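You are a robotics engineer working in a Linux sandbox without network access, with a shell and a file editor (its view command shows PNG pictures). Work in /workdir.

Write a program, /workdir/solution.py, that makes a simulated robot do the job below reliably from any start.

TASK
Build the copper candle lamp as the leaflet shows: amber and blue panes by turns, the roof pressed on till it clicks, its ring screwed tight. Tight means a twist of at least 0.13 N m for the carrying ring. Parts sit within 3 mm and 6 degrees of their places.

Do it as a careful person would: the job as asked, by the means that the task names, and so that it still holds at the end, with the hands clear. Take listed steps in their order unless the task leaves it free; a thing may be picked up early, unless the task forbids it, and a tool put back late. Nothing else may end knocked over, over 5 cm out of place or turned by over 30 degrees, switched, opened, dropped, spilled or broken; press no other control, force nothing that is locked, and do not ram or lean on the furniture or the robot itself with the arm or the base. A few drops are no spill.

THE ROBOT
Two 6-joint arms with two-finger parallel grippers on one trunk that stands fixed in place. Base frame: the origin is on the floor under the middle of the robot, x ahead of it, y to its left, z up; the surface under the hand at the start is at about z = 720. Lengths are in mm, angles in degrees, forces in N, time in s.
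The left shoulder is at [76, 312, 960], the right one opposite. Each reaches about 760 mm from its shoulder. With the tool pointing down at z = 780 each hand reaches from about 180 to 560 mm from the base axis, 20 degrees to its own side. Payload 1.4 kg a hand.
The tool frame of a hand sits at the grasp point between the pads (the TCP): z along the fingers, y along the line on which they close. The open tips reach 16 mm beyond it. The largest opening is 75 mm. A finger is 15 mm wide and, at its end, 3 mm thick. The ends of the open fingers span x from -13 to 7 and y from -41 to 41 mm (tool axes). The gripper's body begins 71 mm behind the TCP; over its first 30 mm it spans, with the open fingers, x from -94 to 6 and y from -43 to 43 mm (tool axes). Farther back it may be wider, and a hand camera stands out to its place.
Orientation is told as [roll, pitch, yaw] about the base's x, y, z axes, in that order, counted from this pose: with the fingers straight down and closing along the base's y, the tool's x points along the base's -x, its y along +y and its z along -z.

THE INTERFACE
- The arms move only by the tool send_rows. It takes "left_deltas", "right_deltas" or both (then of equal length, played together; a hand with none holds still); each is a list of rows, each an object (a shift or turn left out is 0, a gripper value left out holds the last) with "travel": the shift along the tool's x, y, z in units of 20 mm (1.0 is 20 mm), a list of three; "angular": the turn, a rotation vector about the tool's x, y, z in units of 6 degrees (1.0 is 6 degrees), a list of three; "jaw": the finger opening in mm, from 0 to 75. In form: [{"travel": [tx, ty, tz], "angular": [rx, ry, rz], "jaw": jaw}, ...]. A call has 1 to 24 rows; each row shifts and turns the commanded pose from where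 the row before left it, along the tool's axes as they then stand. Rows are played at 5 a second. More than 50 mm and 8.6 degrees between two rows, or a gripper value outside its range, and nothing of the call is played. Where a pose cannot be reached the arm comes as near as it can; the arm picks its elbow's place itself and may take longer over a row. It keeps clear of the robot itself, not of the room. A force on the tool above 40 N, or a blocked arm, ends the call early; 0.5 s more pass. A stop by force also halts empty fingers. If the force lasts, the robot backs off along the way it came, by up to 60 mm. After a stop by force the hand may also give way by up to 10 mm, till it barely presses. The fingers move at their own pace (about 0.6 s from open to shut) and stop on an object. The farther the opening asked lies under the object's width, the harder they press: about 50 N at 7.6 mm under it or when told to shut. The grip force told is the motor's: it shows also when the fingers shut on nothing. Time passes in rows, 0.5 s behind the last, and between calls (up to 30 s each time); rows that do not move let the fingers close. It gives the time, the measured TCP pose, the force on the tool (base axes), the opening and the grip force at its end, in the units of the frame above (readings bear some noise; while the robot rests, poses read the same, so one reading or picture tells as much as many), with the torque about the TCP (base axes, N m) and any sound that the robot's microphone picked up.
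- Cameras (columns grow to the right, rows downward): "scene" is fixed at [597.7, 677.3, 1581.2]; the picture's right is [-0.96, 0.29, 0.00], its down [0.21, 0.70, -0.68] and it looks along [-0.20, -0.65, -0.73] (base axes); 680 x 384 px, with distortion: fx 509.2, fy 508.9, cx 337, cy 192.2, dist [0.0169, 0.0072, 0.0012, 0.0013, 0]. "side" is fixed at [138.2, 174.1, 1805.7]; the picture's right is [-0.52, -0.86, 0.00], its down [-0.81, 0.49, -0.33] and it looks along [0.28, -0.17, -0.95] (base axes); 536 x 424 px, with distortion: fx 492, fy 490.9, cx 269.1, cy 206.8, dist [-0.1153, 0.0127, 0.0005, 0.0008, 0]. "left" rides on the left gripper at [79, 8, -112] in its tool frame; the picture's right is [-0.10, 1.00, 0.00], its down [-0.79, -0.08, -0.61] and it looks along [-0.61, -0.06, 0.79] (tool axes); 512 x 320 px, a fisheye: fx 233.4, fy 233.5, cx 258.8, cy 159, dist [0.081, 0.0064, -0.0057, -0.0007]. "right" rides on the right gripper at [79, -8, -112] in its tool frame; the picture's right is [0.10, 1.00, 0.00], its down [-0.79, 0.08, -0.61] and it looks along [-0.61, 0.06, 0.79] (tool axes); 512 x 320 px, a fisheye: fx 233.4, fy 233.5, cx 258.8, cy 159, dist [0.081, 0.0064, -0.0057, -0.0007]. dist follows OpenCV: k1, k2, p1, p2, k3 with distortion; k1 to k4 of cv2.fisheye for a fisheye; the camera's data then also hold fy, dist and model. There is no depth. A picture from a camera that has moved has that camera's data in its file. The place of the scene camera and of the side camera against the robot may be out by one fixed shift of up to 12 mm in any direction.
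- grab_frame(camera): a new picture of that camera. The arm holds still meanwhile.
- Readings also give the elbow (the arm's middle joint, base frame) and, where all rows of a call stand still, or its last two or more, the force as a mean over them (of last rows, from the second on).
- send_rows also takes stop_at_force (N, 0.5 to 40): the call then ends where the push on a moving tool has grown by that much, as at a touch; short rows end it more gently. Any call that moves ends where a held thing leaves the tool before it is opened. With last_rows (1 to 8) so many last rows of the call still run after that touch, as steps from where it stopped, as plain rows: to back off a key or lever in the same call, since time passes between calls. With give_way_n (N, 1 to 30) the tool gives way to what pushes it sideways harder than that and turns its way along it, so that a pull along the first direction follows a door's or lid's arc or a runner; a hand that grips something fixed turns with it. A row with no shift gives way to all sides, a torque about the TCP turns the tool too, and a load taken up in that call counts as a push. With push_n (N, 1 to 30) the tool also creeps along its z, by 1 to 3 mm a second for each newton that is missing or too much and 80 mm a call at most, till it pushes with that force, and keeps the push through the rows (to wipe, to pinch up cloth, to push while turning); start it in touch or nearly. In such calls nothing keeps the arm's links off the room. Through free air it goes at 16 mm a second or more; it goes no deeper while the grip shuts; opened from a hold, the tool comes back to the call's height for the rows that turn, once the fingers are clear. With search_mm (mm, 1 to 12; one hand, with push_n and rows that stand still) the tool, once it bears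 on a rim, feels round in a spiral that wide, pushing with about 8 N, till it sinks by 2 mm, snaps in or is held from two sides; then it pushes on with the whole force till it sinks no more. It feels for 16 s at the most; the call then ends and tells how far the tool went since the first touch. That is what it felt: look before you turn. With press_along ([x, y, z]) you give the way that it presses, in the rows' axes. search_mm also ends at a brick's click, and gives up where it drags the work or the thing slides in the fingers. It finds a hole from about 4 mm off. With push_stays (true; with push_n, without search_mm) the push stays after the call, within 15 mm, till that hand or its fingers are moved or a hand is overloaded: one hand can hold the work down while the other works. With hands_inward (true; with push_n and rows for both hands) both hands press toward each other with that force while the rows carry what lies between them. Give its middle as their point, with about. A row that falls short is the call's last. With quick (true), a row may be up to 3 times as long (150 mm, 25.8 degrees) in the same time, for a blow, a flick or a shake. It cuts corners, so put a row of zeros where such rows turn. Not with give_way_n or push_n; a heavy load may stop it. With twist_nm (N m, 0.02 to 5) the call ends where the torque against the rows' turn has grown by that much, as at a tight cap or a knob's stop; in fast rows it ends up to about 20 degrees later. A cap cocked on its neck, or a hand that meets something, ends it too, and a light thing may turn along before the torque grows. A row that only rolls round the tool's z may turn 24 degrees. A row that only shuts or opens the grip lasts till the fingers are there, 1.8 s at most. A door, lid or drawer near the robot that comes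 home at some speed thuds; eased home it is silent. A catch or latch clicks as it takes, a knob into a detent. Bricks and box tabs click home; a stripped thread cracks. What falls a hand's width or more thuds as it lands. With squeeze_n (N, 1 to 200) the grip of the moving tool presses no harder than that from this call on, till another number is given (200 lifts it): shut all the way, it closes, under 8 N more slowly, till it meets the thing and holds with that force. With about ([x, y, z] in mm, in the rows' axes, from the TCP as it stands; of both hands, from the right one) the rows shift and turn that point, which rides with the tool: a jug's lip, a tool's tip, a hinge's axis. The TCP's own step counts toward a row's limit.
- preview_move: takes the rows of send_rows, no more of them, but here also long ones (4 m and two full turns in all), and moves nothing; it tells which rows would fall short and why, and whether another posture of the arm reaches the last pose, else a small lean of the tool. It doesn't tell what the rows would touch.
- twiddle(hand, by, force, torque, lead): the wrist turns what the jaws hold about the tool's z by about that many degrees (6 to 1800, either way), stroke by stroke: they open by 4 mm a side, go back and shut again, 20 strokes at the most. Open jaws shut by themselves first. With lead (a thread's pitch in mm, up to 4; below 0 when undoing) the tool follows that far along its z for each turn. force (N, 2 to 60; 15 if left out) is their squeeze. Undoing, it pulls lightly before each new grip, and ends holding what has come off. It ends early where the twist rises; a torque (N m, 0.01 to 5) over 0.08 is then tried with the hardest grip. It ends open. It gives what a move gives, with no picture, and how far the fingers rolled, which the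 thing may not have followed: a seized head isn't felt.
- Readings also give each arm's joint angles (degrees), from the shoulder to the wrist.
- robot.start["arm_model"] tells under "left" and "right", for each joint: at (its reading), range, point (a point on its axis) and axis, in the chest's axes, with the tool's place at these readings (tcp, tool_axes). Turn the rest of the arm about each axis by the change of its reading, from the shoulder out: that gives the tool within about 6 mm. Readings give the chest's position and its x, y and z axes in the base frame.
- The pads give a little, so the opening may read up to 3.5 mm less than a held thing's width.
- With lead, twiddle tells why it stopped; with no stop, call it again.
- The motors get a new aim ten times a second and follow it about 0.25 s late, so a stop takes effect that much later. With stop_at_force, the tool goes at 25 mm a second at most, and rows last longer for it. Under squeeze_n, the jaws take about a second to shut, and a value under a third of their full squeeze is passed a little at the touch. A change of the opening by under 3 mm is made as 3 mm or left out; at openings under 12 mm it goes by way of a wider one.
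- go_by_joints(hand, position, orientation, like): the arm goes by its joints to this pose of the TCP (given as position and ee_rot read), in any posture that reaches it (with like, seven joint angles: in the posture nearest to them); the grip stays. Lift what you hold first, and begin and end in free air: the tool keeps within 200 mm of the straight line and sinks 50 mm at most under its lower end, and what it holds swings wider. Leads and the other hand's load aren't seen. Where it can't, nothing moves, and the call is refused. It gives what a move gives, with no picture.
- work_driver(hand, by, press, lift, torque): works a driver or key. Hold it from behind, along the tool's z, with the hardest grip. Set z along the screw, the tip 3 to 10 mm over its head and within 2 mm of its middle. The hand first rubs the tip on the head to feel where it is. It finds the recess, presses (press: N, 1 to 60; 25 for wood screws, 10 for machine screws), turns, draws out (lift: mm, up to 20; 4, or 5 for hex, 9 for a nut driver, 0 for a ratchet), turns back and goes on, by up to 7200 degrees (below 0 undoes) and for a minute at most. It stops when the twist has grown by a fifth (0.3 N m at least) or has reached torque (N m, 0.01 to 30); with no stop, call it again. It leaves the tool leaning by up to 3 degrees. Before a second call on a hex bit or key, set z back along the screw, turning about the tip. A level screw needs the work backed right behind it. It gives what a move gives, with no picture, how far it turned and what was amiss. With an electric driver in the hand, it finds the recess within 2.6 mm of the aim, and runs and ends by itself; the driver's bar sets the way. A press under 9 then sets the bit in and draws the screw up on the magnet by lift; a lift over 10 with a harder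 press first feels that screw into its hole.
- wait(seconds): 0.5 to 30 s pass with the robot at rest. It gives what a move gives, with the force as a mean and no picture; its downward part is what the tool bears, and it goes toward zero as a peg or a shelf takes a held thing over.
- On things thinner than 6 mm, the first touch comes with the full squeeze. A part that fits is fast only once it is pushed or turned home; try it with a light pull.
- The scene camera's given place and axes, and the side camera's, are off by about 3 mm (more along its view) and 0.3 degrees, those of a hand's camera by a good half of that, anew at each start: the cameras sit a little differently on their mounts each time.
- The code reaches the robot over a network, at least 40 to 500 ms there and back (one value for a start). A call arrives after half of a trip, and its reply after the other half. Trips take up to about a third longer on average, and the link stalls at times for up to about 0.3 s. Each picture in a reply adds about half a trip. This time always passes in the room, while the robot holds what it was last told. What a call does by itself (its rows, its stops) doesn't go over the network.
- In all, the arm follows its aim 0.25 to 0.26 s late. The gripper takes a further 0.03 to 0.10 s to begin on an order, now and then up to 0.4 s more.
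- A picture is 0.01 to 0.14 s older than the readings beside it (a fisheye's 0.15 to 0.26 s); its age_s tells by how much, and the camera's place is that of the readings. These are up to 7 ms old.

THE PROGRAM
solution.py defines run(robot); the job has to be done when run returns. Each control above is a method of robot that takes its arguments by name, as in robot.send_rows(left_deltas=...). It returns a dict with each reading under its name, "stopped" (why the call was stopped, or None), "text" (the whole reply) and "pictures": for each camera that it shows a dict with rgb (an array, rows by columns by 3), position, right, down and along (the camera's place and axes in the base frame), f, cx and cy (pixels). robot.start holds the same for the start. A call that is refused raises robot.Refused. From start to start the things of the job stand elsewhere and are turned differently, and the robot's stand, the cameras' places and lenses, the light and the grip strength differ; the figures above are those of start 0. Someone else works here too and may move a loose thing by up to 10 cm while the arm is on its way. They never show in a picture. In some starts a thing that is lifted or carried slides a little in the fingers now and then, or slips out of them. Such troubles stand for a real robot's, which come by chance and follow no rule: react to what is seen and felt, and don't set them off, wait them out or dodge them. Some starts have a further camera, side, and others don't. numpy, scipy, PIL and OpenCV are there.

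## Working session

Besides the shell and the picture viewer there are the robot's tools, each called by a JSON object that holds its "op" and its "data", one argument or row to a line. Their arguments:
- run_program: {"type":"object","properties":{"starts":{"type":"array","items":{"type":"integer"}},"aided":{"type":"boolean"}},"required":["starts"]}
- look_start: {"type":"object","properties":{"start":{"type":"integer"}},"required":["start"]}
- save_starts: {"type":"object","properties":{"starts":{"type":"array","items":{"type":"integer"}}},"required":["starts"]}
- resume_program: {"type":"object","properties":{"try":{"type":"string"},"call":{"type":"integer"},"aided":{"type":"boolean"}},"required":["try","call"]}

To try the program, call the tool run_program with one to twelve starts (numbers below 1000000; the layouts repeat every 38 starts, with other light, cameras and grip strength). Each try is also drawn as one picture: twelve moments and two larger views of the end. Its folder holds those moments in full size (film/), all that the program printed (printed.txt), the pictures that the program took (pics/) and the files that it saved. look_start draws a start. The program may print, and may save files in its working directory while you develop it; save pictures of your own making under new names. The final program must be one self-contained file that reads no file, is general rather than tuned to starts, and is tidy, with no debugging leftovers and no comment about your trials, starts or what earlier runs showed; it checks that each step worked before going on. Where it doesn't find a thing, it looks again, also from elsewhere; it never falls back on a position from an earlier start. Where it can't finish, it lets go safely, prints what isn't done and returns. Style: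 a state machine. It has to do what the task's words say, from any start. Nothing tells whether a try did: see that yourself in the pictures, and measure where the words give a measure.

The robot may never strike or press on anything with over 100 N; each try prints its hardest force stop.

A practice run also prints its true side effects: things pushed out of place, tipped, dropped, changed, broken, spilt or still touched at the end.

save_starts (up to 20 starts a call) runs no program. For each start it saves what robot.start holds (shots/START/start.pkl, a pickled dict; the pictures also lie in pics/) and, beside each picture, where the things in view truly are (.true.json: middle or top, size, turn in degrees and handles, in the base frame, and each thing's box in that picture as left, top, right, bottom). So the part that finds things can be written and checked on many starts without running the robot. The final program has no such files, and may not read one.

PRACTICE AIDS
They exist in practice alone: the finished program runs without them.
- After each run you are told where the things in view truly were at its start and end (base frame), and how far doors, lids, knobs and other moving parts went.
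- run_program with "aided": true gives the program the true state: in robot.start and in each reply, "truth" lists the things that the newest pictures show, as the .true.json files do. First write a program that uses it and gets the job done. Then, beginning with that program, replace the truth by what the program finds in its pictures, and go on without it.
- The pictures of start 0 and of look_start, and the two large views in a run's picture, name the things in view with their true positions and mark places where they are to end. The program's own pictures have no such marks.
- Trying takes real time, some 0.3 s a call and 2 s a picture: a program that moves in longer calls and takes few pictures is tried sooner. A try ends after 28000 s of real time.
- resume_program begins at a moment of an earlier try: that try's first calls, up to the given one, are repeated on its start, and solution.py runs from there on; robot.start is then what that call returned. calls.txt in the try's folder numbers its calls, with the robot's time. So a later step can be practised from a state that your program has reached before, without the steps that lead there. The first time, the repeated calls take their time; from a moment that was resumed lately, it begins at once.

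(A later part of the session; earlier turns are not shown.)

View /workdir/tmp/m1.png

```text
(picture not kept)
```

```bash
cd /workdir && cat src/e_scout.py src/c_vision.py
```

```text
# ---------------------------------------------------------------- finding the things

SURVEY_POSES = ((250, 200, -15, 0), (330, 140, 15, 15), (340, 170, -40, 15), (280, 30, -70, 5), (370, 40, -10, 20))
TABLE_CORNERS = np.array([(190.0, -490.0), (730.0, 420.0)])
JUST_GRIPPED = (0.5, 0.5, 0.5, 1.5, 2, 1.5)
FROM_OTHER_HAND = (1.5, 1.5, 1.5, 4, 4, 4)
UNMOVED = (0.05,) * 6
SLIPPED = (0.6, 3, 0.6, 0.8, 0.3, 1)
IN_RACK = (1, 1.5, 3, 4, 4, 1.2)
ASKEW = (1.5, 1.5, 1.5, 3, 3, 3)
ON_STUD = (0.3, 0.3, 6, 1, 1, 2)
SURE = 0.3


class Scout:
    """Finds the things on the table and keeps the room's record of them up to date."""

    def __init__(self, job):
        self.job, self.calibration, self.things = job, job.calibration, job.room.things
        self.detours = itertools.cycle(((0, 0, 0), (35, 30, 15), (-15, -35, -20)))

    def others(self, name):
        return [thing for other, thing in self.things.items() if other != name]

    def survey_views(self):
        """Views of the whole table, from other places each time."""
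        views, detour = [], (*next(self.detours), 0)
        for arm in self.job.arms.values():
            arm.other.park()
            sign, free_space = np.sign(SHOULDER[arm.side][1]), arm.gauge(load=arm.held)
            for x, y, yaw, lean in np.add(SURVEY_POSES, detour):
                tool = tool_pose((x, y * sign, 1000), yaw * sign, lean)
                if arm.margin(tool) > 0 and free_space(arm.joints_for(tool)) > 10:
                    arm.travel(tool)
                    views.append(arm.look())
        return views

    def close_view(self, target, earlier, arms, distance=220):
        """A view of a point, as unlike the earlier ones as can be; None if no arm gets one."""
        def novelty(choice):
            arm, tool = choice
            return min([gap(tool, view.tool)[1] for view in earlier if view.side == arm.side],
                       default=90 - gap(tool, arm.pose)[1] / 2) - gap(tool, arm.pose)[0] / 50

        for far in (distance, distance + 60, distance + 130):
            choices = [(arm, tool) for arm in arms for tool in arm.viewpoints(target, far)]
            if choices:
                choices.sort(key=novelty, reverse=True)
                arm = choices[0][0]
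                arm.other.park()
                arm.travel(*[tool for each, tool in choices if each is arm][:4])
                return arm.look()
        return None

    @staticmethod
    def whole_frame(view, near, span):
        """The frame's pose from one view alone, if nearly all of it shows."""
        guesses = propose(colour_field([view], copper), FRAME, FRAME.rests, near[:2] - span, near[:2] + span, 6, 3)
        sightings = [Sighting(view, FRAME, guess, FREE, (10, 7, 5, 3, 2, 2)) for _, guess in guesses]
        sightings = [each for each in sightings if each.match > 0.6 and each.shown > 0.55 and tilt(each.pose) < 12]
        return max(sightings, key=lambda each: each.match * each.shown, default=None)

    def learn_from(self, view):
        sighting = self.whole_frame(view, self.calibration.frame()[:3, 3], 130)
        if sighting and gap(sighting.pose, self.calibration.frame())[0] > 25 and view.side in self.calibration.known:
            self.calibration.loosen_frame(50, sighting.pose)
        return bool(sighting) and self.calibration.learn(view, sighting)

    def calibrate(self, views):
        """Calibrates both arms on the frame; returns the further views taken for that."""
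        first = [self.whole_frame(view, np.array([450.0, 0.0]), 250) for view in views]
        best = max(filter(None, first), key=lambda each: each.match * each.shown, default=None)
        if not best:
            raise Trouble("the frame is nowhere to be seen")
        self.calibration.loosen_frame(50, best.pose)
        for view in sorted(views, key=lambda view: view is not best.view):
            self.learn_from(view)
        close = []
        for arm in reversed(self.job.arms.values()):
            arm.other.park()
            for _ in range(5):
                view = self.close_view(apply(self.calibration.frame(), FRAME.centre), close, [arm], 270)
                if view:
                    close.append(view)
                    self.learn_from(view)
        if len(self.calibration.known) < 2:
            raise Trouble("an arm could not be calibrated")
        self.things["frame"] = Thing(FRAME, self.calibration.frame())
        return close

    def guesses(self, name, shape, field, corners, others):
        """Scores, poses and spreads that are worth trying for a thing."""
        distances = solids_gauge([(thing.pose, thing.shape.solids) for thing in others])
        clear = -100 if name == "rack" else min(np.ptp(shape.hull, axis=0)[:2]) / 2 - 4
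        found = [(*each, ON_TABLE) for rest in shape.rests
                 for each in propose(field, shape, [rest], *corners, 4, 4, lambda spots: distances(spots + 5 * UP) > clear)]
        if name in RACK_SLOTS:
            found += [(1.0, self.things["rack"].pose @ slot, IN_RACK) for slot in self.free_slots(name)]
            found += [(*propose_askew(field, shape, *corners), ASKEW)]
        return found

    def candidates(self, views, name, shape, corners):
        """Scores and sightings of a thing's likely poses, the best first."""
        others = [thing for thing in self.others(name) if thing.parent is not self.things.get(name, False)]
        hiding = [thing for thing in others if name != "rack" and not (name in RACK_SLOTS and thing.shape is RACK)]
        views, found = [view.without(hiding) for view in views], []
        field = colour_field(views, shape.colour, self.job.room.front if name in RACK_SLOTS else 0)
        for score, guess, spread in self.guesses(name, shape, field, corners, others):
            nearest = sorted(views, key=lambda view: gap(view.camera, guess)[0])
            sightings = (Sighting(view, shape, guess, spread) for view in nearest)
            sightings = list(itertools.islice((each for each in sightings if each.shown > 0.4), 4))
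            if sightings:
                best = max(sightings, key=lambda each: each.match * each.shown)
                found.append((score * np.mean([each.match for each in sightings]), best))
        return sorted(found, key=lambda each: -each[0])

    def find(self, name, views, corners):
        """Finds a thing in the views, adding close ones while in doubt; returns its pose or None."""
        shape = self.things[name].shape if name in self.things else SHAPES[name]
        if name == "rack":
            shape = filled_rack_shape([slot for pane, slot in RACK_SLOTS.items()
                                       if "blue" in pane and (pane not in self.things or self.in_rack(pane))])
        close = []
        for _ in range(4):
            found = self.candidates(views + close, name, shape, corners)
            score, best = found[0] if found else (0, None)
            target = apply(best.pose, shape.centre) if best else np.r_[corners.mean(0), TABLE]
            rivals = [other for other, each in found if np.linalg.norm(apply(each.pose, shape.centre) - target) > 8
                      or abs(each.pose[:3, 2] @ best.pose[:3, 2]) < 0.9]
            if score > SURE and max(rivals, default=0) < 0.8 * score:
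                return best.pose
            close += filter(None, [self.close_view(target, close, self.job.arms.values())])
        return best.pose if best and best.match > 0.6 else None

    def in_rack(self, name):
        return self.things[name].parent is self.things["rack"]

    def free_slots(self, name):
        """The rack's slots in which no other pane stands."""
        taken = [thing.place for thing in self.others(name) if thing.parent is self.things["rack"]]
        return [slot for slot in RACK_SLOTS.values() if all(gap(slot, place)[0] > 20 for place in taken)]

    def table_front(self, views):
        """Where the grey table top begins."""
        xs = np.arange(150.0, 480.0, 3.0)
        floor = lattice(xs, np.arange(-220, 300, 8), (TABLE,)).reshape(len(xs), -1, 3)
        greys = seen = 0
        for view in views:
            view = view.without(self.things.values())
            pixels = view.pixels(apply(inverse(view.camera), floor))
            shown = sample(view.unhidden, pixels, cv2.BORDER_CONSTANT)
            greys = greys + (shown * (hue_saturation_value(sample(view.image, pixels))[1] < 0.2)).sum(1)
            seen = seen + shown.sum(1)
        rise = np.convolve(greys / (seen + 1), np.r_[np.ones(5), -np.ones(5)], "valid")
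        nearest = min(thing.centre[0] for thing in self.things.values())
        return min(xs[5 + rise.argmax()], nearest) if rise.max() > 1.2 else nearest

    def survey(self):
        views = self.survey_views()
        views += self.calibrate(views)
        for name in ("roof", "rack", "holder", "ring", "candle"):
            where = self.find(name, views, TABLE_CORNERS)
            if where is None:
                raise Trouble(f"the {name} is nowhere to be seen")
            self.things[name] = Thing(SHAPES[name], where)
            if name == "rack":
                self.things.update({pane: Thing(SHAPES[pane], slot, self.things[name]) for pane, slot in RACK_SLOTS.items()})
        self.job.room.front = self.table_front(views)
        self.job.room.widen_to_things()

    def search(self, name):
        """Looks for a thing round its last place, then on the whole table."""
        thing, views = self.things[name], []
        if thing.parent is self.things["frame"] and self.mounted(name):
            return
        if self.in_rack(name):
            before = thing.pose
            self.search("rack")
            if gap(before, thing.pose)[0] > 8:
                return
        for _ in range(3):
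            views += filter(None, [self.close_view(thing.centre, views, self.job.arms.values(), 280)])
        where = self.find(name, views, thing.centre[:2] + [[-130], [130]])
        if where is None:
            where = self.find(name, self.survey_views(), TABLE_CORNERS)
        if where is None:
            raise Trouble(f"the {name} is nowhere to be seen")
        if name == "frame":
            where = where @ turn(z=60 * round((bearing(thing.pose[:3, 0]) - bearing(where[:3, 0])) / 60))
        thing.place, thing.parent = where, None
        for slot in self.free_slots(name) if name in RACK_SLOTS else ():
            if gap(self.things["rack"].pose @ slot, where)[0] < 6 and tilt(where) < 10:
                thing.place, thing.parent = slot, self.things["rack"]

    def mounted(self, name):
        """Looks from several sides whether the ring or a pane sits on the lamp after all."""
        thing, views = self.things[name], []
        for _ in range(3):
            view = self.close_view(thing.centre, views, self.job.arms.values(), 200)
            if view is None:
                break
            views.append(view)
            if self.sight_ring(view) if name == "ring" else self.sight(view, "frame") and self.shows_seated(view, thing):
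                return True
        return False

    def hiding(self, view, name):
        """The things that may stand between the camera and a thing, or share its colour."""
        thing, eye = self.things[name], view.camera[:3, 3]
        depth = np.linalg.norm(thing.centre - eye)
        found = [other for other in self.others(name) if other is not thing.parent and not (thing.askew and other.shape is RACK)
                 and (np.linalg.norm(other.centre - eye) < depth or other.shape.colour is thing.shape.colour)]
        return found + [arm.held for arm in self.job.arms.values() if arm.held]

    def sight(self, view, name, turned=0, again=False):
        """Brings the record of a thing up to date from a view; it may have been turned clockwise.

        A thing that is looked at again keeps its record if too little of it shows.
        """
        thing, view = self.things[name], view.without(self.hiding(view, name))
        spread = IN_RACK if thing.parent else ASKEW if thing.askew else ON_TABLE
        guess = settled(thing.shape, thing.pose) if spread is ON_TABLE else thing.pose
        sighting = max((Sighting(view, thing.shape, guess @ turn(z=-yaw), spread, (9, 6, 4, 3, 2, 2))
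                        for yaw in np.arange(0, turned + 1, 11)), key=lambda each: each.match)
        if sighting.match > 0.45 and sighting.support > 14:
            thing.pose = sighting.pose
        elif not (again and (sighting.match > 0.2 or sighting.shown < 0.2)):
            raise Lost(name)
        return sighting

    @staticmethod
    def shows_seated(view, pane):
        """Whether a pane's top edge shows where it stands once the pane is home."""
        points = lattice((0,), np.linspace(-18, 18, 19), PANE_HEIGHT + np.arange(-4.5, 7.6, 0.5))
        pixels = view.pixels(apply(inverse(view.camera) @ pane.pose, points)).reshape(19, -1, 2)
        tint = pane.shape.edge_colour(np.log(sample(view.image, pixels) + 0.05) / 3) * 1.8
        return np.median(tint[:, :-6] - tint[:, 6:], axis=0).max() > 0.15

    def sight_ring(self, view, turned=0):
        """Brings the record of the ring on its stud up to date; tells whether it is there."""
        place = self.ring_on_stud(view, self.things["ring"].pose, turned)
        if place is not None:
            self.things["ring"].place = place
        return place is not None

    def ring_on_stud(self, view, guess, turned=0):
        """Sights the lamp; returns the ring's place on it, or None if it isn't there."""
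        lamp = self.sight(view, "frame", turned).pose
        guess = inverse(lamp) @ guess
        for yaws in ((0,), range(0, 180, 15)):
            guesses = [lamp @ shift(z=guess[2, 3]) @ turn(z=bearing(guess[:3, 0]) + yaw) for yaw in yaws]
            best = max((Sighting(view, RING, each, ON_STUD, (5, 4, 3, 2, 2)) for each in guesses), key=lambda each: each.support)
            if best.match > 0.5:
                place = inverse(lamp) @ best.pose
                return shift(z=place[2, 3]) @ turn(z=bearing(place[:3, 0]))
        return None

    def sight_held(self, view, arm, spread=UNMOVED):
        """Brings the record of how a part sits in the hand up to date; it may have slid or swung between the pads."""
        held, pads = arm.held, arm.pose @ shift(*PAD)
        view = view.without([thing for thing in self.things.values() if thing.shape.colour is held.shape.colour is copper])
        sighting = kept = Sighting(view, held.shape, held.pose, spread, (4, 3, 2, 2), pads)
        if kept.match < 0.85:
            guesses = [shift(z=-down) @ turn_about(pads[:3, 3], swing * pads[:3, 1]) @ held.pose
                       for down in (-5, 0, 3, 6) for swing in range(-14, 15, 7)]
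            slid = max((Sighting(view, held.shape, guess, np.maximum(spread, SLIPPED), (8, 5, 3, 2, 2), pads) for guess in guesses),
                       key=lambda each: each.support)
            sighting = slid if slid.match > max(kept.match + 0.15, 0.55) else kept
        if sighting is not kept or spread is not UNMOVED:
            held.pose = sighting.pose
        return sighting


# ---------------------------------------------------------------- seeing

EDGE_BIAS = 0.3
ON_TABLE = (0.4, 0.4, 15, 15, 15, 1.6)
FREE = (8, 8, 8, 30, 30, 30)


def sample(image, pixels, border=cv2.BORDER_REPLICATE):
    pixels = pixels.astype(np.float32)
    return cv2.remap(image, pixels[..., 0], pixels[..., 1], cv2.INTER_LINEAR, borderMode=border)


def local_grey(rgb):
    """The colour that the grey table has in each part of a picture."""
    small = cv2.resize(rgb, None, fx=0.25, fy=0.25, interpolation=cv2.INTER_AREA).astype(np.float32) + 1
    top = small.max(2)
    pale = (top > 80) & (top < 245) & (np.ptp(small, axis=2) < 0.35 * top)
    usual = np.median(small[pale], axis=0) if pale.sum() > 200 else np.full(3, 150, np.float32)
    grey = usual
    for tolerance, blur in ((0.2, 14), (0.12, 8), (0.07, 6), (0.05, 5)):
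        ratio = np.log(small / grey)
        weight = pale * np.exp(-(np.ptp(ratio, axis=2) / tolerance) ** 2 - (ratio.mean(2) / 0.25) ** 2)
        sums = cv2.GaussianBlur(np.dstack([small * weight[..., None], weight]), (0, 0), blur)
        grey = (sums[..., :3] + 0.02 * grey) / (sums[..., 3:] + 0.02)
    brightness = grey.mean(2, keepdims=True) / usual.mean()
    return cv2.resize(grey * np.clip(brightness, 0.85, 1.25) / brightness, rgb.shape[1::-1])


class View:
    """A hand camera's picture, scaled so that the grey table is 1 in each colour."""

    def __init__(self, side, picture, calibration, play=0.0):
        self.side, self.calibration = side, calibration
        self.focal = np.array([picture["f"], picture["fy"]])
        self.middle = np.array([picture["cx"], picture["cy"]])
        self.distortion = picture["dist"]
        self.joints = solve_joints(side, picture_pose(picture) @ inverse(calibration.given_mount[side]))
        self.joints[0] -= play
        self.image = picture["rgb"].astype(np.float32) / local_grey(picture["rgb"])
        self.unhidden = 1 - cv2.dilate(cv2.medianBlur(gripper_black(self.image), 5), np.ones((3, 3)))

    @property
    def tool(self):
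        return self.calibration.tool(self.side, self.joints)

    @property
    def camera(self):
        return self.tool @ self.calibration.mount(self.side)

    def pixels(self, local):
        """Where points given in the camera's own frame show in the picture."""
        radius = np.hypot(local[..., 0], local[..., 1]) + 1e-9
        angle = np.minimum(np.arctan2(radius, local[..., 2]), 1.4)
        bent = angle * (1 + angle ** 2 * np.polyval(self.distortion[::-1], angle ** 2))
        return local[..., :2] * (bent / radius)[..., None] * self.focal + self.middle

    def without(self, things):
        """The same view, with the places where these things show counted as hidden."""
        mask, to_camera = np.zeros(self.unhidden.shape, np.uint8), inverse(self.camera)
        for thing in things:
            for piece in thing.shape.pieces:
                hull = cv2.convexHull(self.pixels(apply(to_camera @ thing.pose, piece)).astype(np.float32))
                cv2.fillConvexPoly(mask, np.round(hull).astype(np.int32), 1)
        view = copy.copy(self)
        view.unhidden = self.unhidden * (1 - cv2.dilate(mask, np.ones((5, 5))))
        return view

    def shown(self, pixels):
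        """How far pixels lie in the picture and clear of the gripper."""
        return sample(self.unhidden, pixels.reshape(-1, 1, 2), cv2.BORDER_CONSTANT)[:, 0]


def silhouette(pieces, step=2.5, focal=466.0):
    """Points on the outline of convex pieces (camera frame), and the outline's direction there."""
    axis = unit(np.vstack(pieces).mean(0))
    right = unit(np.cross([0, 1, 0], axis))
    facing = np.array([right, np.cross(axis, right), axis]).T

    def flatten(points):
        local = points @ facing
        return np.clip(focal * local[:, :2] / np.maximum(local[:, 2:], 5), -1200, 1200)

    flats = [flatten(piece) for piece in pieces]
    corner = np.vstack(flats).min(0) - 8
    mask = np.zeros((np.vstack(flats).max(0) + 9 - corner).astype(int)[::-1], np.uint8)
    starts, ends = [], []
    for piece, flat in zip(pieces, flats):
        order = cv2.convexHull(flat.astype(np.float32), returnPoints=False)[:, 0]
        cv2.fillConvexPoly(mask, np.round((flat[order] - corner) * 16).astype(np.int32), 1, shift=4)
        starts.append(piece[order])
        ends.append(piece[np.roll(order, -1)])
    starts, ends = np.vstack(starts), np.vstack(ends)
    sides = flatten(ends) - flatten(starts)
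    run = np.r_[0, np.cumsum(np.linalg.norm(sides, axis=1))]
    marks = np.arange(step, run[-1], 2 * step)
    side = np.searchsorted(run, marks) - 1
    share = ((marks - run[side]) / np.diff(run)[side])[:, None]
    points = starts[side] + share * (ends - starts)[side]
    outward = unit(sides[side])[:, ::-1] * [1, -1]
    outer = np.ones(len(points), bool)
    for away in (2, 5):
        column, row = np.round(flatten(points) + away * outward - corner).astype(int).T
        outer &= mask[row, column] == 0
    return points[outer], unit(ends - starts)[side][outer]


def nearest_edges(view, shape, pixels, normals, reach):
    """Offsets along the normals to where the shape's colour ends, and how distinct those edges are."""
    offsets = np.arange(-reach - 2.5, reach + 2.6, 0.5)
    line = pixels[:, None] + offsets[:, None] * normals[:, None]
    along = (normals[:, ::-1] * [1, -1])[:, None]
    profile = (2 * sample(view.image, line) + sample(view.image, line + along) + sample(view.image, line - along)) / 4
    share = shape.edge_colour(profile)
    slope = np.linalg.norm(profile[:, 6:-4] - profile[:, 4:-6], axis=2)
    offsets = offsets[5:-5]
    score = slope * np.clip(share[:, 1:-9] - share[:, 10:], shape.any_edge, 1) * (1 - gripper_black(profile[:, 10:]))
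    score *= np.exp(-0.5 * (offsets / (0.9 * reach)) ** 2)
    rows, peak = np.arange(len(pixels))[:, None], score.argmax(1)
    for _ in range(3):
        peak = np.clip(peak, 1, len(offsets) - 2)
        before, at, after = slope[rows, peak[:, None] + [-1, 0, 1]].T
        summit = offsets[peak] + 0.5 * np.clip(0.5 * (before - after) / np.minimum(before - 2 * at + after, -1e-6), -1, 1)
        peak = peak + np.argmax([before, at, after], axis=0) - 1
    return summit + EDGE_BIAS, ramp(score.max(1), 0.01, 0.04)


class Sighting:
    """A shape's pose, fitted to its outline in one view, starting from a guess.

    spread tells how sure the guess is: turns about and shifts along the given axes, or else upright ones through its middle.
    support counts the outline's points that lie on an edge, match is their share of the visible ones,
    and shown is the share of the outline that is visible.
    """

    def __init__(self, view, shape, guess, spread, reaches=(6, 4, 3, 2, 2), axes=None):
        self.view, self.shape, self.pose = view, shape, guess
        self.match = self.shown = self.support = 0.0
        axes = shift(*apply(guess, shape.centre)) if axes is None else axes
        both = np.kron(np.eye(2), axes[:3, :3])
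        prior = both @ np.diag(np.array(spread, float) ** -2) @ both.T
        self.covariance = np.linalg.inv(prior)
        camera, centre, change = view.camera, axes[:3, 3], np.zeros(6)
        for reach in reaches:
            local = inverse(camera) @ self.pose
            points, ways = silhouette([apply(local, piece) for piece in shape.pieces])
            if len(points) < 8:
                return
            pixels = view.pixels(points)
            flow = np.stack([view.pixels(points + step) - pixels for step in np.eye(3) * 0.01], axis=2) * 100
            normals = unit(np.einsum("nij,nj->ni", flow, ways))[:, ::-1] * [1, -1]
            offsets, distinct = nearest_edges(view, shape, pixels, normals, reach)
            shown = view.shown(pixels + 3 * normals) * view.shown(pixels - normals)
            push = np.einsum("ni,nij->nj", normals, flow) @ camera[:3, :3].T
            slope = np.c_[np.cross(apply(camera, points) - centre - change[3:], push) * np.pi / 180, push]
            step = np.zeros(6)
            for scale in np.maximum(0.5, reach / np.array([2, 4, 6, 8])):
                weight = distinct * shown / (1 + ((offsets - slope @ step) / scale) ** 2) ** 2 / max(scale, 0.7) ** 2
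                information = slope.T @ (slope * weight[:, None]) + prior
                step = np.linalg.solve(information, slope.T @ (weight * offsets) - prior @ change)
            change += step
            self.pose = shift(*change[3:]) @ turn_about(centre, change[:3]) @ guess
        self.covariance = np.linalg.inv(information)
        self.pixels, self.on_edge = pixels, distinct * shown * (np.abs(offsets - slope @ step) < 1)
        self.shown, self.support = shown.mean(), self.on_edge.sum()
        self.match = self.support / (shown.sum() + 5)


def colour_field(views, colour, front=0):
    """A function that tells, for rows of points, in what share of the views each has a colour.

    What shows against the floor before the table's front does not count.
    """
    maps = [(view, view.camera, np.dstack([colour(view.image) * view.unhidden, view.unhidden])) for view in views]

    def field(points):
        sums = 0
        for view, camera, image in maps:
            eye, rays = camera[:3, 3], points - camera[:3, 3]
            behind = eye[0] + rays[..., :1] * (TABLE - eye[2]) / np.minimum(rays[..., 2:], -1)
            sums = sums + sample(image, view.pixels(rays @ camera[:3, :3]), cv2.BORDER_CONSTANT) * (behind > front)
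        return (sums[..., 0] + 0.05) / (sums[..., 1] + 0.2)
    return field


def propose(field, shape, rests, low, high, step, count, allowed=None):
    """The resting poses between two corners of the table that best fill a shape with its colour."""
    pad, layer_height, layers = int(130 / step), 6.0, {}
    xs, ys = (np.arange(a - pad * step, b + pad * step, step) for a, b in zip(low, high))
    floor = np.stack(np.meshgrid(xs, ys, [TABLE], indexing="ij"), axis=-1)[:, :, 0]

    def filled(points):
        total = 0
        for i, j, k in np.round(points / [step, step, layer_height]).astype(int):
            if k not in layers:
                layers[k] = field(floor + UP * k * layer_height)
            total = total + layers[k][pad + i:len(xs) - pad + i, pad + j:len(ys) - pad + j]
        return total / len(points)

    poses = [shift(*-apply(turn(z=yaw) @ rest, shape.centre)[:2]) @ turn(z=yaw) @ rest
             for rest, period in rests for yaw in range(0, period, 10)]
    scores = np.array([filled(apply(each, shape.core)) - filled(apply(each, shape.halo)) for each in poses])
    spots = floor[pad:-pad, pad:-pad]
    best, which = scores.max(0), scores.argmax(0)
    if allowed:
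        best[~allowed(spots.reshape(-1, 3)).reshape(best.shape)] = 0
    found = []
    while len(found) < count and best.max() > 0.08:
        cell = np.unravel_index(best.argmax(), best.shape)
        found.append((best[cell], shift(*spots[cell]) @ poses[which[cell]]))
        best[np.linalg.norm(spots - spots[cell], axis=2) < 20] = 0
    return found


def propose_askew(field, shape, low, high):
    """Like propose, but the best of all poses over the table: random ones are bettered in ever smaller steps."""
    random = np.random.default_rng(0)
    points = np.vstack([shape.core, shape.halo]) - shape.centre

    def filled(turns, centres):
        placed = points @ turns.transpose(0, 2, 1) + centres[:, None]
        inside, beside = np.split(field(placed), [len(shape.core)], axis=1)
        return inside.mean(1) - beside.mean(1) - ramp(placed[:, :len(shape.core), 2].min(1), TABLE, TABLE - 20)

    centres = random.uniform([*low, TABLE], [*high, TABLE + 130], (20000, 3))
    centres = centres[np.argsort(-field(centres[:, None])[:, 0])[:600]]
    turns, tries = Rotation.random(len(centres), random).as_matrix(), 16
    for step, keep in zip(np.geomspace(14, 0.5, 40), np.geomspace(600, 12, 40).astype(int)):
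        noise = random.normal(0, step, (len(centres), tries, 6)) * np.linspace(0, 1, tries)[:, None]
        changes = Rotation.from_rotvec(2.5 * noise[..., :3].reshape(-1, 3), degrees=True).as_matrix()
        turns, centres = changes @ turns.repeat(tries, 0), (centres[:, None] + noise[..., 3:]).reshape(-1, 3)
        scores = filled(turns, centres)
        best = np.arange(0, len(scores), tries) + scores.reshape(-1, tries).argmax(1)
        best = best[np.argsort(-scores[best])[:keep]]
        turns, centres, scores = turns[best], centres[best], scores[best]
    return scores[0], pose(turns[0], centres[0]) @ shift(*-shape.centre)
```

View /workdir/tmp/m2.png

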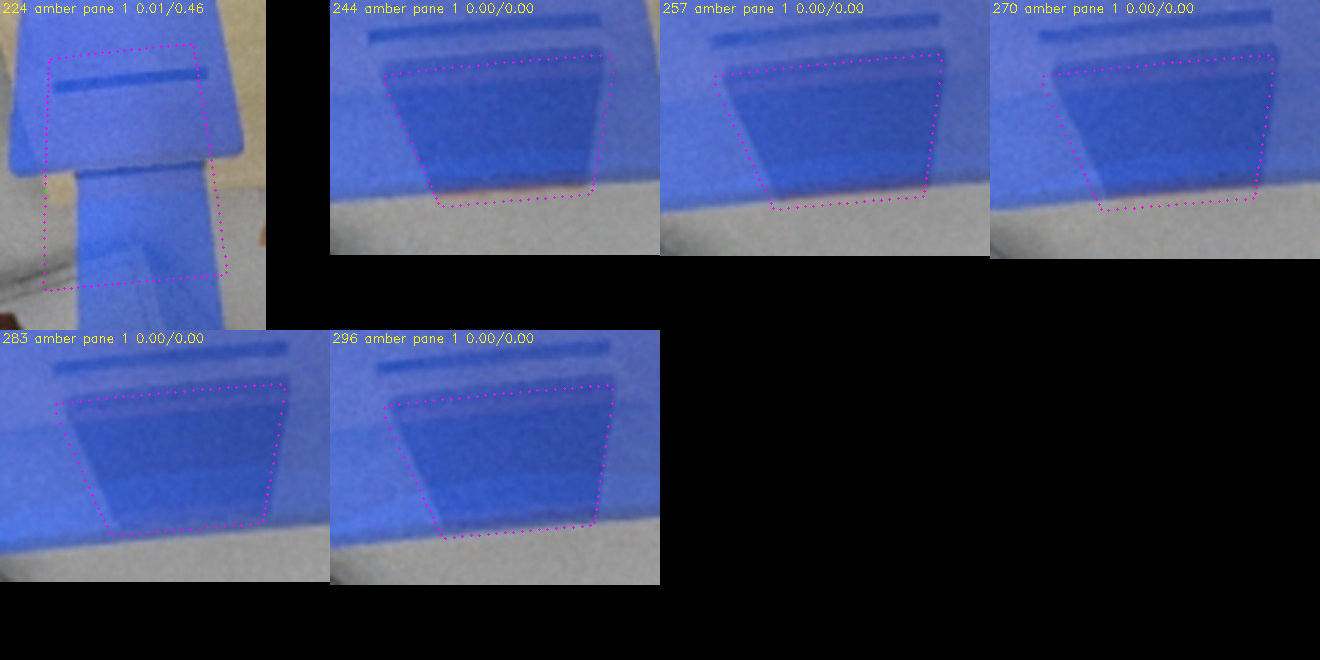

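```bash
cd /workdir && cat src/d_motion.py
```

```text
# ---------------------------------------------------------------- keeping clear

FINGER_EDGE = [(16, -8), (8, -15), (0, -22), (-10, -30), (-20, -40), (-30, -52), (-40, -70), (-50, -94)]
FINGER = np.array([(x, y, z) for z, back in FINGER_EDGE for y in (0, 3 + 0.28 * (16 - z))
                   for x in np.linspace(back, 6, int((6 - back) / 11) + 2)])
HAND_BODY = np.vstack([np.c_[lattice(np.linspace(-78, -10, 4), np.linspace(-30, 30, 4), (-80,)), np.full(16, 18)],
                       [(-44, 0, -115, 32), (-44, 0, -145, 32), (10, 0, -110, 22), (45, 0, -115, 22),
                        (80, -10, -120, 24), (80, 10, -120, 24)]])
PAD, TIP = np.array([-3.0, 0.0, 7.0]), np.array([-1.0, 0.0, 16.0])
OPEN = 75.0
TRAIL = 2.0
WRIST_GUARD = 27.0
TRUNK = [block((-500, 160), (-450, 450), (850, 895)), block((-500, 130), (-450, 450), (0, 895))]
BODY_GUARD = [block((-500, 176), (-450, 450), (850, 900))] + [cylinder(70, 900, 1040, x, y) for x, y, _ in SHOULDER.values()]


def hand_spheres(tool, opening, load=None):
    """Centres and radii of spheres that cover a hand and its load."""
    finger = FINGER + [0, opening / 2, 0]
    bare = np.vstack([finger, finger * [1, -1, 1]] + ([apply(load.place, load.shape.hull)] if load else []))
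    return apply(tool, np.vstack([HAND_BODY[:, :3], bare])), np.r_[HAND_BODY[:, 3], np.zeros(len(bare))]


def spheres_apart(one, other):
    """The gap between two sets of spheres; all but the fingers are to keep some room to spare."""
    sizes = one[1][:, None] + other[1]
    return (cdist(one[0], other[0]) - sizes - 12 * (sizes > 0)).min()


def solids_gauge(groups):
    """A function that gives each point's distance to the nearest of some (pose, solids) groups."""
    frames = np.array([inverse(where) for where, solids in groups for _ in solids])
    solids = np.vstack([solids for _, solids in groups])
    turns, shifts = frames[:, :3, :3].transpose(0, 2, 1), frames[:, None, :3, 3]
    return lambda points: solid_distances(points @ turns + shifts, solids).min(0)


def settled(shape, where):
    """The nearest pose in which a shape rests on the table."""
    rests = [rest @ turn(z=yaw) for rest, _ in shape.rests for yaw in (0, 180)]
    rest = max(rests, key=lambda rest: rest[2, :3] @ where[2, :3])
    turned = (where @ inverse(rest))[:2, :2]
    level = turn(z=np.degrees(np.arctan2(turned[1, 0] - turned[0, 1], turned.trace()))) @ rest
    return shift(*(apply(where, shape.centre) - apply(level, shape.centre))[:2], TABLE) @ level


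class Thing:
    """A shape at a place, which counts from the thing that it sits in, if any."""

    def __init__(self, shape, place, parent=None):
        self.shape, self.place, self.parent = shape, place, parent

    @property
    def pose(self):
        return self.parent.pose @ self.place if self.parent else self.place

    @pose.setter
    def pose(self, where):
        self.place = inverse(self.parent.pose) @ where if self.parent else where

    @property
    def centre(self):
        return apply(self.pose, self.shape.centre)

    @property
    def askew(self):
        """A pane that stands in no slot may have come to rest in any way."""
        return self.shape in PANE.values() and self.parent is None

    @property
    def lying(self):
        return self.askew or tilt(self.pose) > 45


class Room:
    """What is known to stand on the table, and the bounds of the space that is known to be free."""

    def __init__(self):
        self.things, self.missing = {}, set()
        self.right, self.left, self.front, self.back = -305.0, 400.0, 360.0, 560.0
        self.top = TABLE + POST_TOP + 10

    def widen_to_things(self):
        for thing in self.things.values():
            outline = apply(thing.pose, thing.shape.hull)
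            self.right = min(self.right, thing.centre[1] - 85, outline[:, 1].min() - 15)
            self.left = max(self.left, outline[:, 1].max() + 80)
            self.back = max(self.back, outline[:, 0].max())
        self.top = TABLE

    def gauge(self, ignore=()):
        """A function that gives each point's distance to the nearest obstacle."""
        fixed = TRUNK + [block((170, 2000), (-2000, self.right), (0, 2000)), block((180, 2000), (self.left, 2000), (0, TABLE + 160))]
        if "table" not in ignore:
            fixed.append(block((170, 2000), (-2000, 2000), (0, self.top)))
        leaflet = shift(self.back, 0, TABLE) @ turn(y=33)
        groups = [(np.eye(4), fixed), (leaflet, [block((0, 500), (-2000, 2000), (-50, 340))])]
        groups += [(thing.pose, thing.shape.solids) for name, thing in self.things.items() if name not in ignore]
        return solids_gauge(groups)


class Arm:
    """One arm, commanded in calibrated poses.

    The first joint has play: play is how far its motor stands ahead of the arm, lead how far it is aimed ahead.
    mishaps are the poses at which something went wrong lately.
    """

    def __init__(self, job, side):
        self.job, self.side = job, side
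        self.held = self.held_name = self.held_width = None
        self.play = self.lead = 0.0
        self.aim_joints, self.mishaps = self.joints, []

    def reading(self, name):
        return self.job.reply[f"{self.side}_{name}"]

    @property
    def joints(self):
        joints = solve_joints(self.side, read_pose(self.job.reply, self.side))
        joints[0] -= self.play
        return joints

    @property
    def pose(self):
        return self.job.calibration.tool(self.side, self.joints)

    @property
    def aim(self):
        return self.job.calibration.tool(self.side, self.aim_joints)

    @property
    def other(self):
        return self.job.arms["left" if self.side == "right" else "right"]

    def joints_for(self, tool):
        return self.job.calibration.joints_for(self.side, tool)

    def margin(self, *tools):
        return min(joint_margin(self.joints_for(tool)) for tool in tools)

    def spheres(self, joints, opening, load=None):
        """Centres and radii of spheres that cover the arm, its hand and the load."""
        links, tool = arm_chain(self.side, joints + self.job.calibration.errors(self.side)[:6] + sag(joints))
        links = np.vstack([np.linspace(links[0], links[1], 5)[2:], np.linspace(links[1], links[2], 8)[1:], links[3:]])
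        centres, radii = hand_spheres(tool, opening, load)
        return np.vstack([links, centres]), np.r_[np.full(len(links), 34.0), radii]

    def gauge(self, opening=None, load=None, ignore=(), alone=False):
        """A function that gives the free space round the arm at given joint angles; alone, the other arm is parked.

        The robot keeps its wrists well apart and its hands off its body, so these count with more room.
        """
        opening = self.reading("opening") if opening is None else opening
        distances, guard, other = self.job.room.gauge(ignore), solids_gauge([(np.eye(4), BODY_GUARD)]), self.other
        centres, radii = other.spheres(other.joints_for(other.parking) if alone else other.joints, OPEN, other.held)
        keep = (radii > 0) | (np.arange(len(radii)) % 5 == 0)
        centres, radii = centres[keep], radii[keep]
        hand, hand_sizes = hand_spheres(np.eye(4), opening)

        def free_space(joints):
            points, sizes = self.spheres(joints, opening, load)
            to_arm = cdist(points, centres) - radii - sizes[:, None] - 15
            to_wrists = to_arm - WRIST_GUARD * (radii > 30) - WRIST_GUARD * (sizes > 30)[:, None]
            to_body = guard(apply(forward(self.side, joints), hand)) - hand_sizes
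            return min((distances(points) - sizes).min(), to_arm.min(), max(min(to_wrists.min(), to_body.min()), 0))
        return free_space

    def shuns(self, tool):
        """How near a pose is to that of a mishap, from 0 to 1."""
        return max((ramp(sum(gap(tool, mishap)), 45, 15) for mishap in self.mishaps), default=0)

    # -- moving

    def resume(self):
        """Lets the next move count from where the arm is instead of where it was aimed."""
        self.aim_joints, self.lead = self.joints, self.play

    def follow(self, path, **options):
        """Plays a list of joint angles, one row each; returns why it stopped, if it did."""
        for first in range(0, len(path), 24):
            motors = [self.aim_joints + np.eye(6)[0] * self.lead]
            for joints in path[first:first + 24]:
                if abs(joints[0] - self.aim_joints[0]) > 0.01:
                    self.lead = np.copysign(HEADING_PLAY, joints[0] - self.aim_joints[0])
                self.aim_joints = joints
                motors.append(joints + np.eye(6)[0] * self.lead)
            tools = [forward(self.side, joints) for joints in motors]
            steps = [inverse(a) @ b for a, b in zip(tools, tools[1:])]
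            rows = [{"travel": list(step[:3, 3] / 20), "angular": list(turn_vector(step) / 6)} for step in steps]
            stopped = self.send(rows, [joints[0] for joints in motors], **options)
            if stopped:
                return stopped
        return None

    def send(self, rows, headings=(), **options):
        heading, self.play = self.joints[0], 0.0
        self.job.reply = self.job.robot.send_rows(**{self.side + "_deltas": rows}, **options)
        self.job.sounds.update(re.findall("[a-z]+", self.job.reply.get("heard") or ""))
        stopped = self.job.reply["stopped"] or next((key for key in self.job.reply if "out of reach" in key), None)
        motor = self.joints[0]
        for passed in [] if stopped else [each for each in headings if abs(each - motor) > 0.5]:
            heading = np.clip(heading, passed - HEADING_PLAY, passed + HEADING_PLAY)
        self.play = np.clip(motor - heading, -HEADING_PLAY, HEADING_PLAY)
        if stopped:
            self.resume()
            self.other.resume()
        self.check_hold()
        return stopped

    def glide(self, *goals, speed=60.0, spin=25.0, rest=0, **options):
        """Moves on straight lines from the last aim through the goals."""
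        path, last = [], self.aim
        for goal in goals:
            length, angle = gap(last, goal)
            count = int(np.ceil(max(5 * length / speed, 5 * angle / spin, 1)))
            path += [self.joints_for(between(last, goal, (k + 1) / count)) for k in range(count)]
            last = goal
        if min(joint_margin(joints) for joints in path) < min(0, joint_margin(self.aim_joints)) - 1.5:
            raise Trouble(f"the {self.side} arm can't reach along its line")
        return self.follow(path + path[-1:] * rest, **options)

    def stretch(self, a, b, step, angle):
        """Joint angles from a to b, with the hand's points at most a step apart."""
        ends = [forward(self.side, a + share * (b - a)) for share in np.linspace(0, 1, 7)]
        length, turned = np.max([gap(p, q) for p, q in zip(ends, ends[1:])], axis=0) * 6.3
        count = int(np.ceil(max(length / step, turned / angle, 1)))
        return [a + (b - a) * (k + 1) / count for k in range(count)]

    def route(self, goal, free_space, wanted=22.0):
        """Corner points (joint angles) of a free way to the goal: straight, or up and over; None if there is none."""
        start, end = self.joints, self.joints_for(goal)
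        ends = [(forward(self.side, joints), free_space(joints) - 1.5) for joints in (start, end)]
        shunned, verdicts = max(0.3, self.shuns(self.pose), self.shuns(goal)) + 0.1, {}

        def free(joints):
            tool = forward(self.side, joints)
            needed = min(wanted, *(room + 0.1 * max(sum(gap(tool, at)) - 15, 0) for at, room in ends))
            return free_space(joints) >= needed and self.shuns(tool) < shunned

        def passable(a, b):
            key = (tuple(a), tuple(b))
            if key not in verdicts:
                steps = self.stretch(a, b, 10, 4)
                verdicts[key] = all(free(joints) for joints in steps[::4] + steps)
            return verdicts[key]

        def corners(joints):
            tool = forward(self.side, joints)
            inward = unit((SHOULDER[self.side] - tool[:3, 3]) * [1, 1, 0])
            moves = [up * UP + back * inward + aside * np.cross(UP, inward) for up in (30, 70, 120, 180, 240)
                     for back in (0, 40, 90, 150) for aside in (0, -70, 70)]
            found = [solve_joints(self.side, shift(*move) @ tool) for move in moves]
            return [joints] + [each for each in found if joint_margin(each) > 1.5]

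        def length(way):
            return sum(np.linalg.norm((b - a) * [1, 1, 1, 0.5, 0.5, 0.3]) + 3 * np.any(a != b) for a, b in zip(way, way[1:]))

        if passable(start, end):
            return [start, end]
        ways = sorted(([start, a, b, end] for a in corners(start) for b in corners(end)), key=length)
        neutral = np.array([-25.0 * np.sign(SHOULDER[self.side][1]), 0, 85, 70, 0, 0])
        ways = ways[:600] + [[start, a, neutral, b, end] for _, a, b, _ in ways[:600]]
        for way in ways:
            legs = list(zip(way, way[1:]))
            if all(passable(a, b) for a, b in legs[:1] + legs[:0:-1]):
                return way
        return None

    def travel(self, *goals):
        """Goes to the first of some poses to which there is a free way."""
        free_space = self.gauge(load=self.held)
        way = next(filter(None, (self.route(goal, free_space) for goal in goals)), None)
        if way is None:
            raise Trouble(f"the {self.side} arm finds no free way")
        step, angle = (22, 6) if self.held else (32, 7.5)
        path = [joints for a, b in zip(way, way[1:]) for joints in self.stretch(a, b, step, angle)]
        self.resume()
        if self.follow(path + path[-1:]):
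            raise Trouble(f"the {self.side} arm was stopped on its way")

    @property
    def parking(self):
        """Where the hand is out of the other's way, as far out as the room allows."""
        at = np.array([290, 370 if self.side == "left" else max(self.job.room.right + 80, -350), 1030])
        return tool_pose(at, bearing(at - SHOULDER[self.side]), 10)

    @property
    def parked(self):
        return gap(self.pose, self.parking)[0] < 25

    def park(self):
        if not self.parked:
            self.travel(self.parking)

    def press(self, force, rows=2, **options):
        """Pushes straight down; with search_mm it feels round for the way in."""
        self.send([{}] * rows, push_n=force, press_along=list(-self.pose[2, :3]), **options)
        self.resume()

    def nudge(self, move, speed=45.0):
        """Makes a move (base frame); a short one counts from the aim, which friction holds off the hand."""
        short = gap(move @ self.pose, self.pose)[0] < 10
        if self.glide(between(self.aim, move @ self.aim, 0.7) if short else shift(z=-TRAIL) @ move @ self.pose, speed=speed, rest=2):
            raise Trouble(f"the {self.side} arm was stopped")

    def twist(self, axis, angle, step, **options):
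        """Turns clockwise about an upright axis while pressing lightly down; tells how far it went."""
        self.resume()
        start = self.pose
        path = [self.joints_for(turn_about(axis, (0, 0, -each)) @ start) for each in np.arange(step, angle + 0.1, step)]
        self.follow(path, push_n=4, press_along=list(-start[2, :3]), **options)
        self.resume()
        return -turn_vector(self.pose @ inverse(start))[2]

    # -- gripping

    def jaws(self, opening, squeeze=200):
        self.send([{"jaw": float(opening)}], squeeze_n=squeeze)
        return self.reading("opening")

    def close_on(self, handling):
        """Shuts the fingers; tells whether they stopped at the part's width."""
        return -min(5, handling.width / 2) < self.jaws(0, handling.squeeze) - handling.width < 3

    def hold(self, name, where):
        self.held = Thing(SHAPES[name], inverse(self.pose) @ where, self)
        self.held_name, self.held_width = name, self.reading("opening")

    def release(self, by=10):
        self.held = self.held_name = None
        self.jaws(min(self.reading("opening") + by, OPEN))
        self.resume()

    def check_hold(self):
        """Notices a part that has left the fingers, and records it as missing below the hand."""
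        if self.held and self.reading("opening") < max(self.held_width - 6, self.held_width / 2):
            name, room = self.held_name, self.job.room
            room.things[name] = Thing(self.held.shape, settled(self.held.shape, self.held.pose))
            room.missing.add(name)
            self.held = self.held_name = None
            raise Trouble(f"the {name} has slipped out of the fingers")

    # -- looking

    def look(self):
        picture = self.job.robot.grab_frame(camera=self.side)["pictures"][self.side]
        return View(self.side, picture, self.job.calibration, self.play)

    @property
    def eye(self):
        """The camera's place in the tool's frame."""
        return self.job.calibration.mount(self.side)[:3, 3]

    def viewpoints(self, target, distance, leans=(0, 10, 20, 30, 40), asides=(0,)):
        """Free poses from which the camera sees a point past the fingertips, in the picture's middle or aside."""
        free_space, line = self.gauge(load=self.held), bearing(target - SHOULDER[self.side])
        tools = [tool_pose(target, line + yaw, lean) @ shift(*-self.eye - distance * unit(np.array([-0.35, aside, 0.937])))
                 for yaw, lean, aside in itertools.product(range(-90, 91, 15), leans, asides)]
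        return [tool for tool in tools if self.margin(tool) > 3 and free_space(self.joints_for(tool)) > 20 and not self.shuns(tool)]
```

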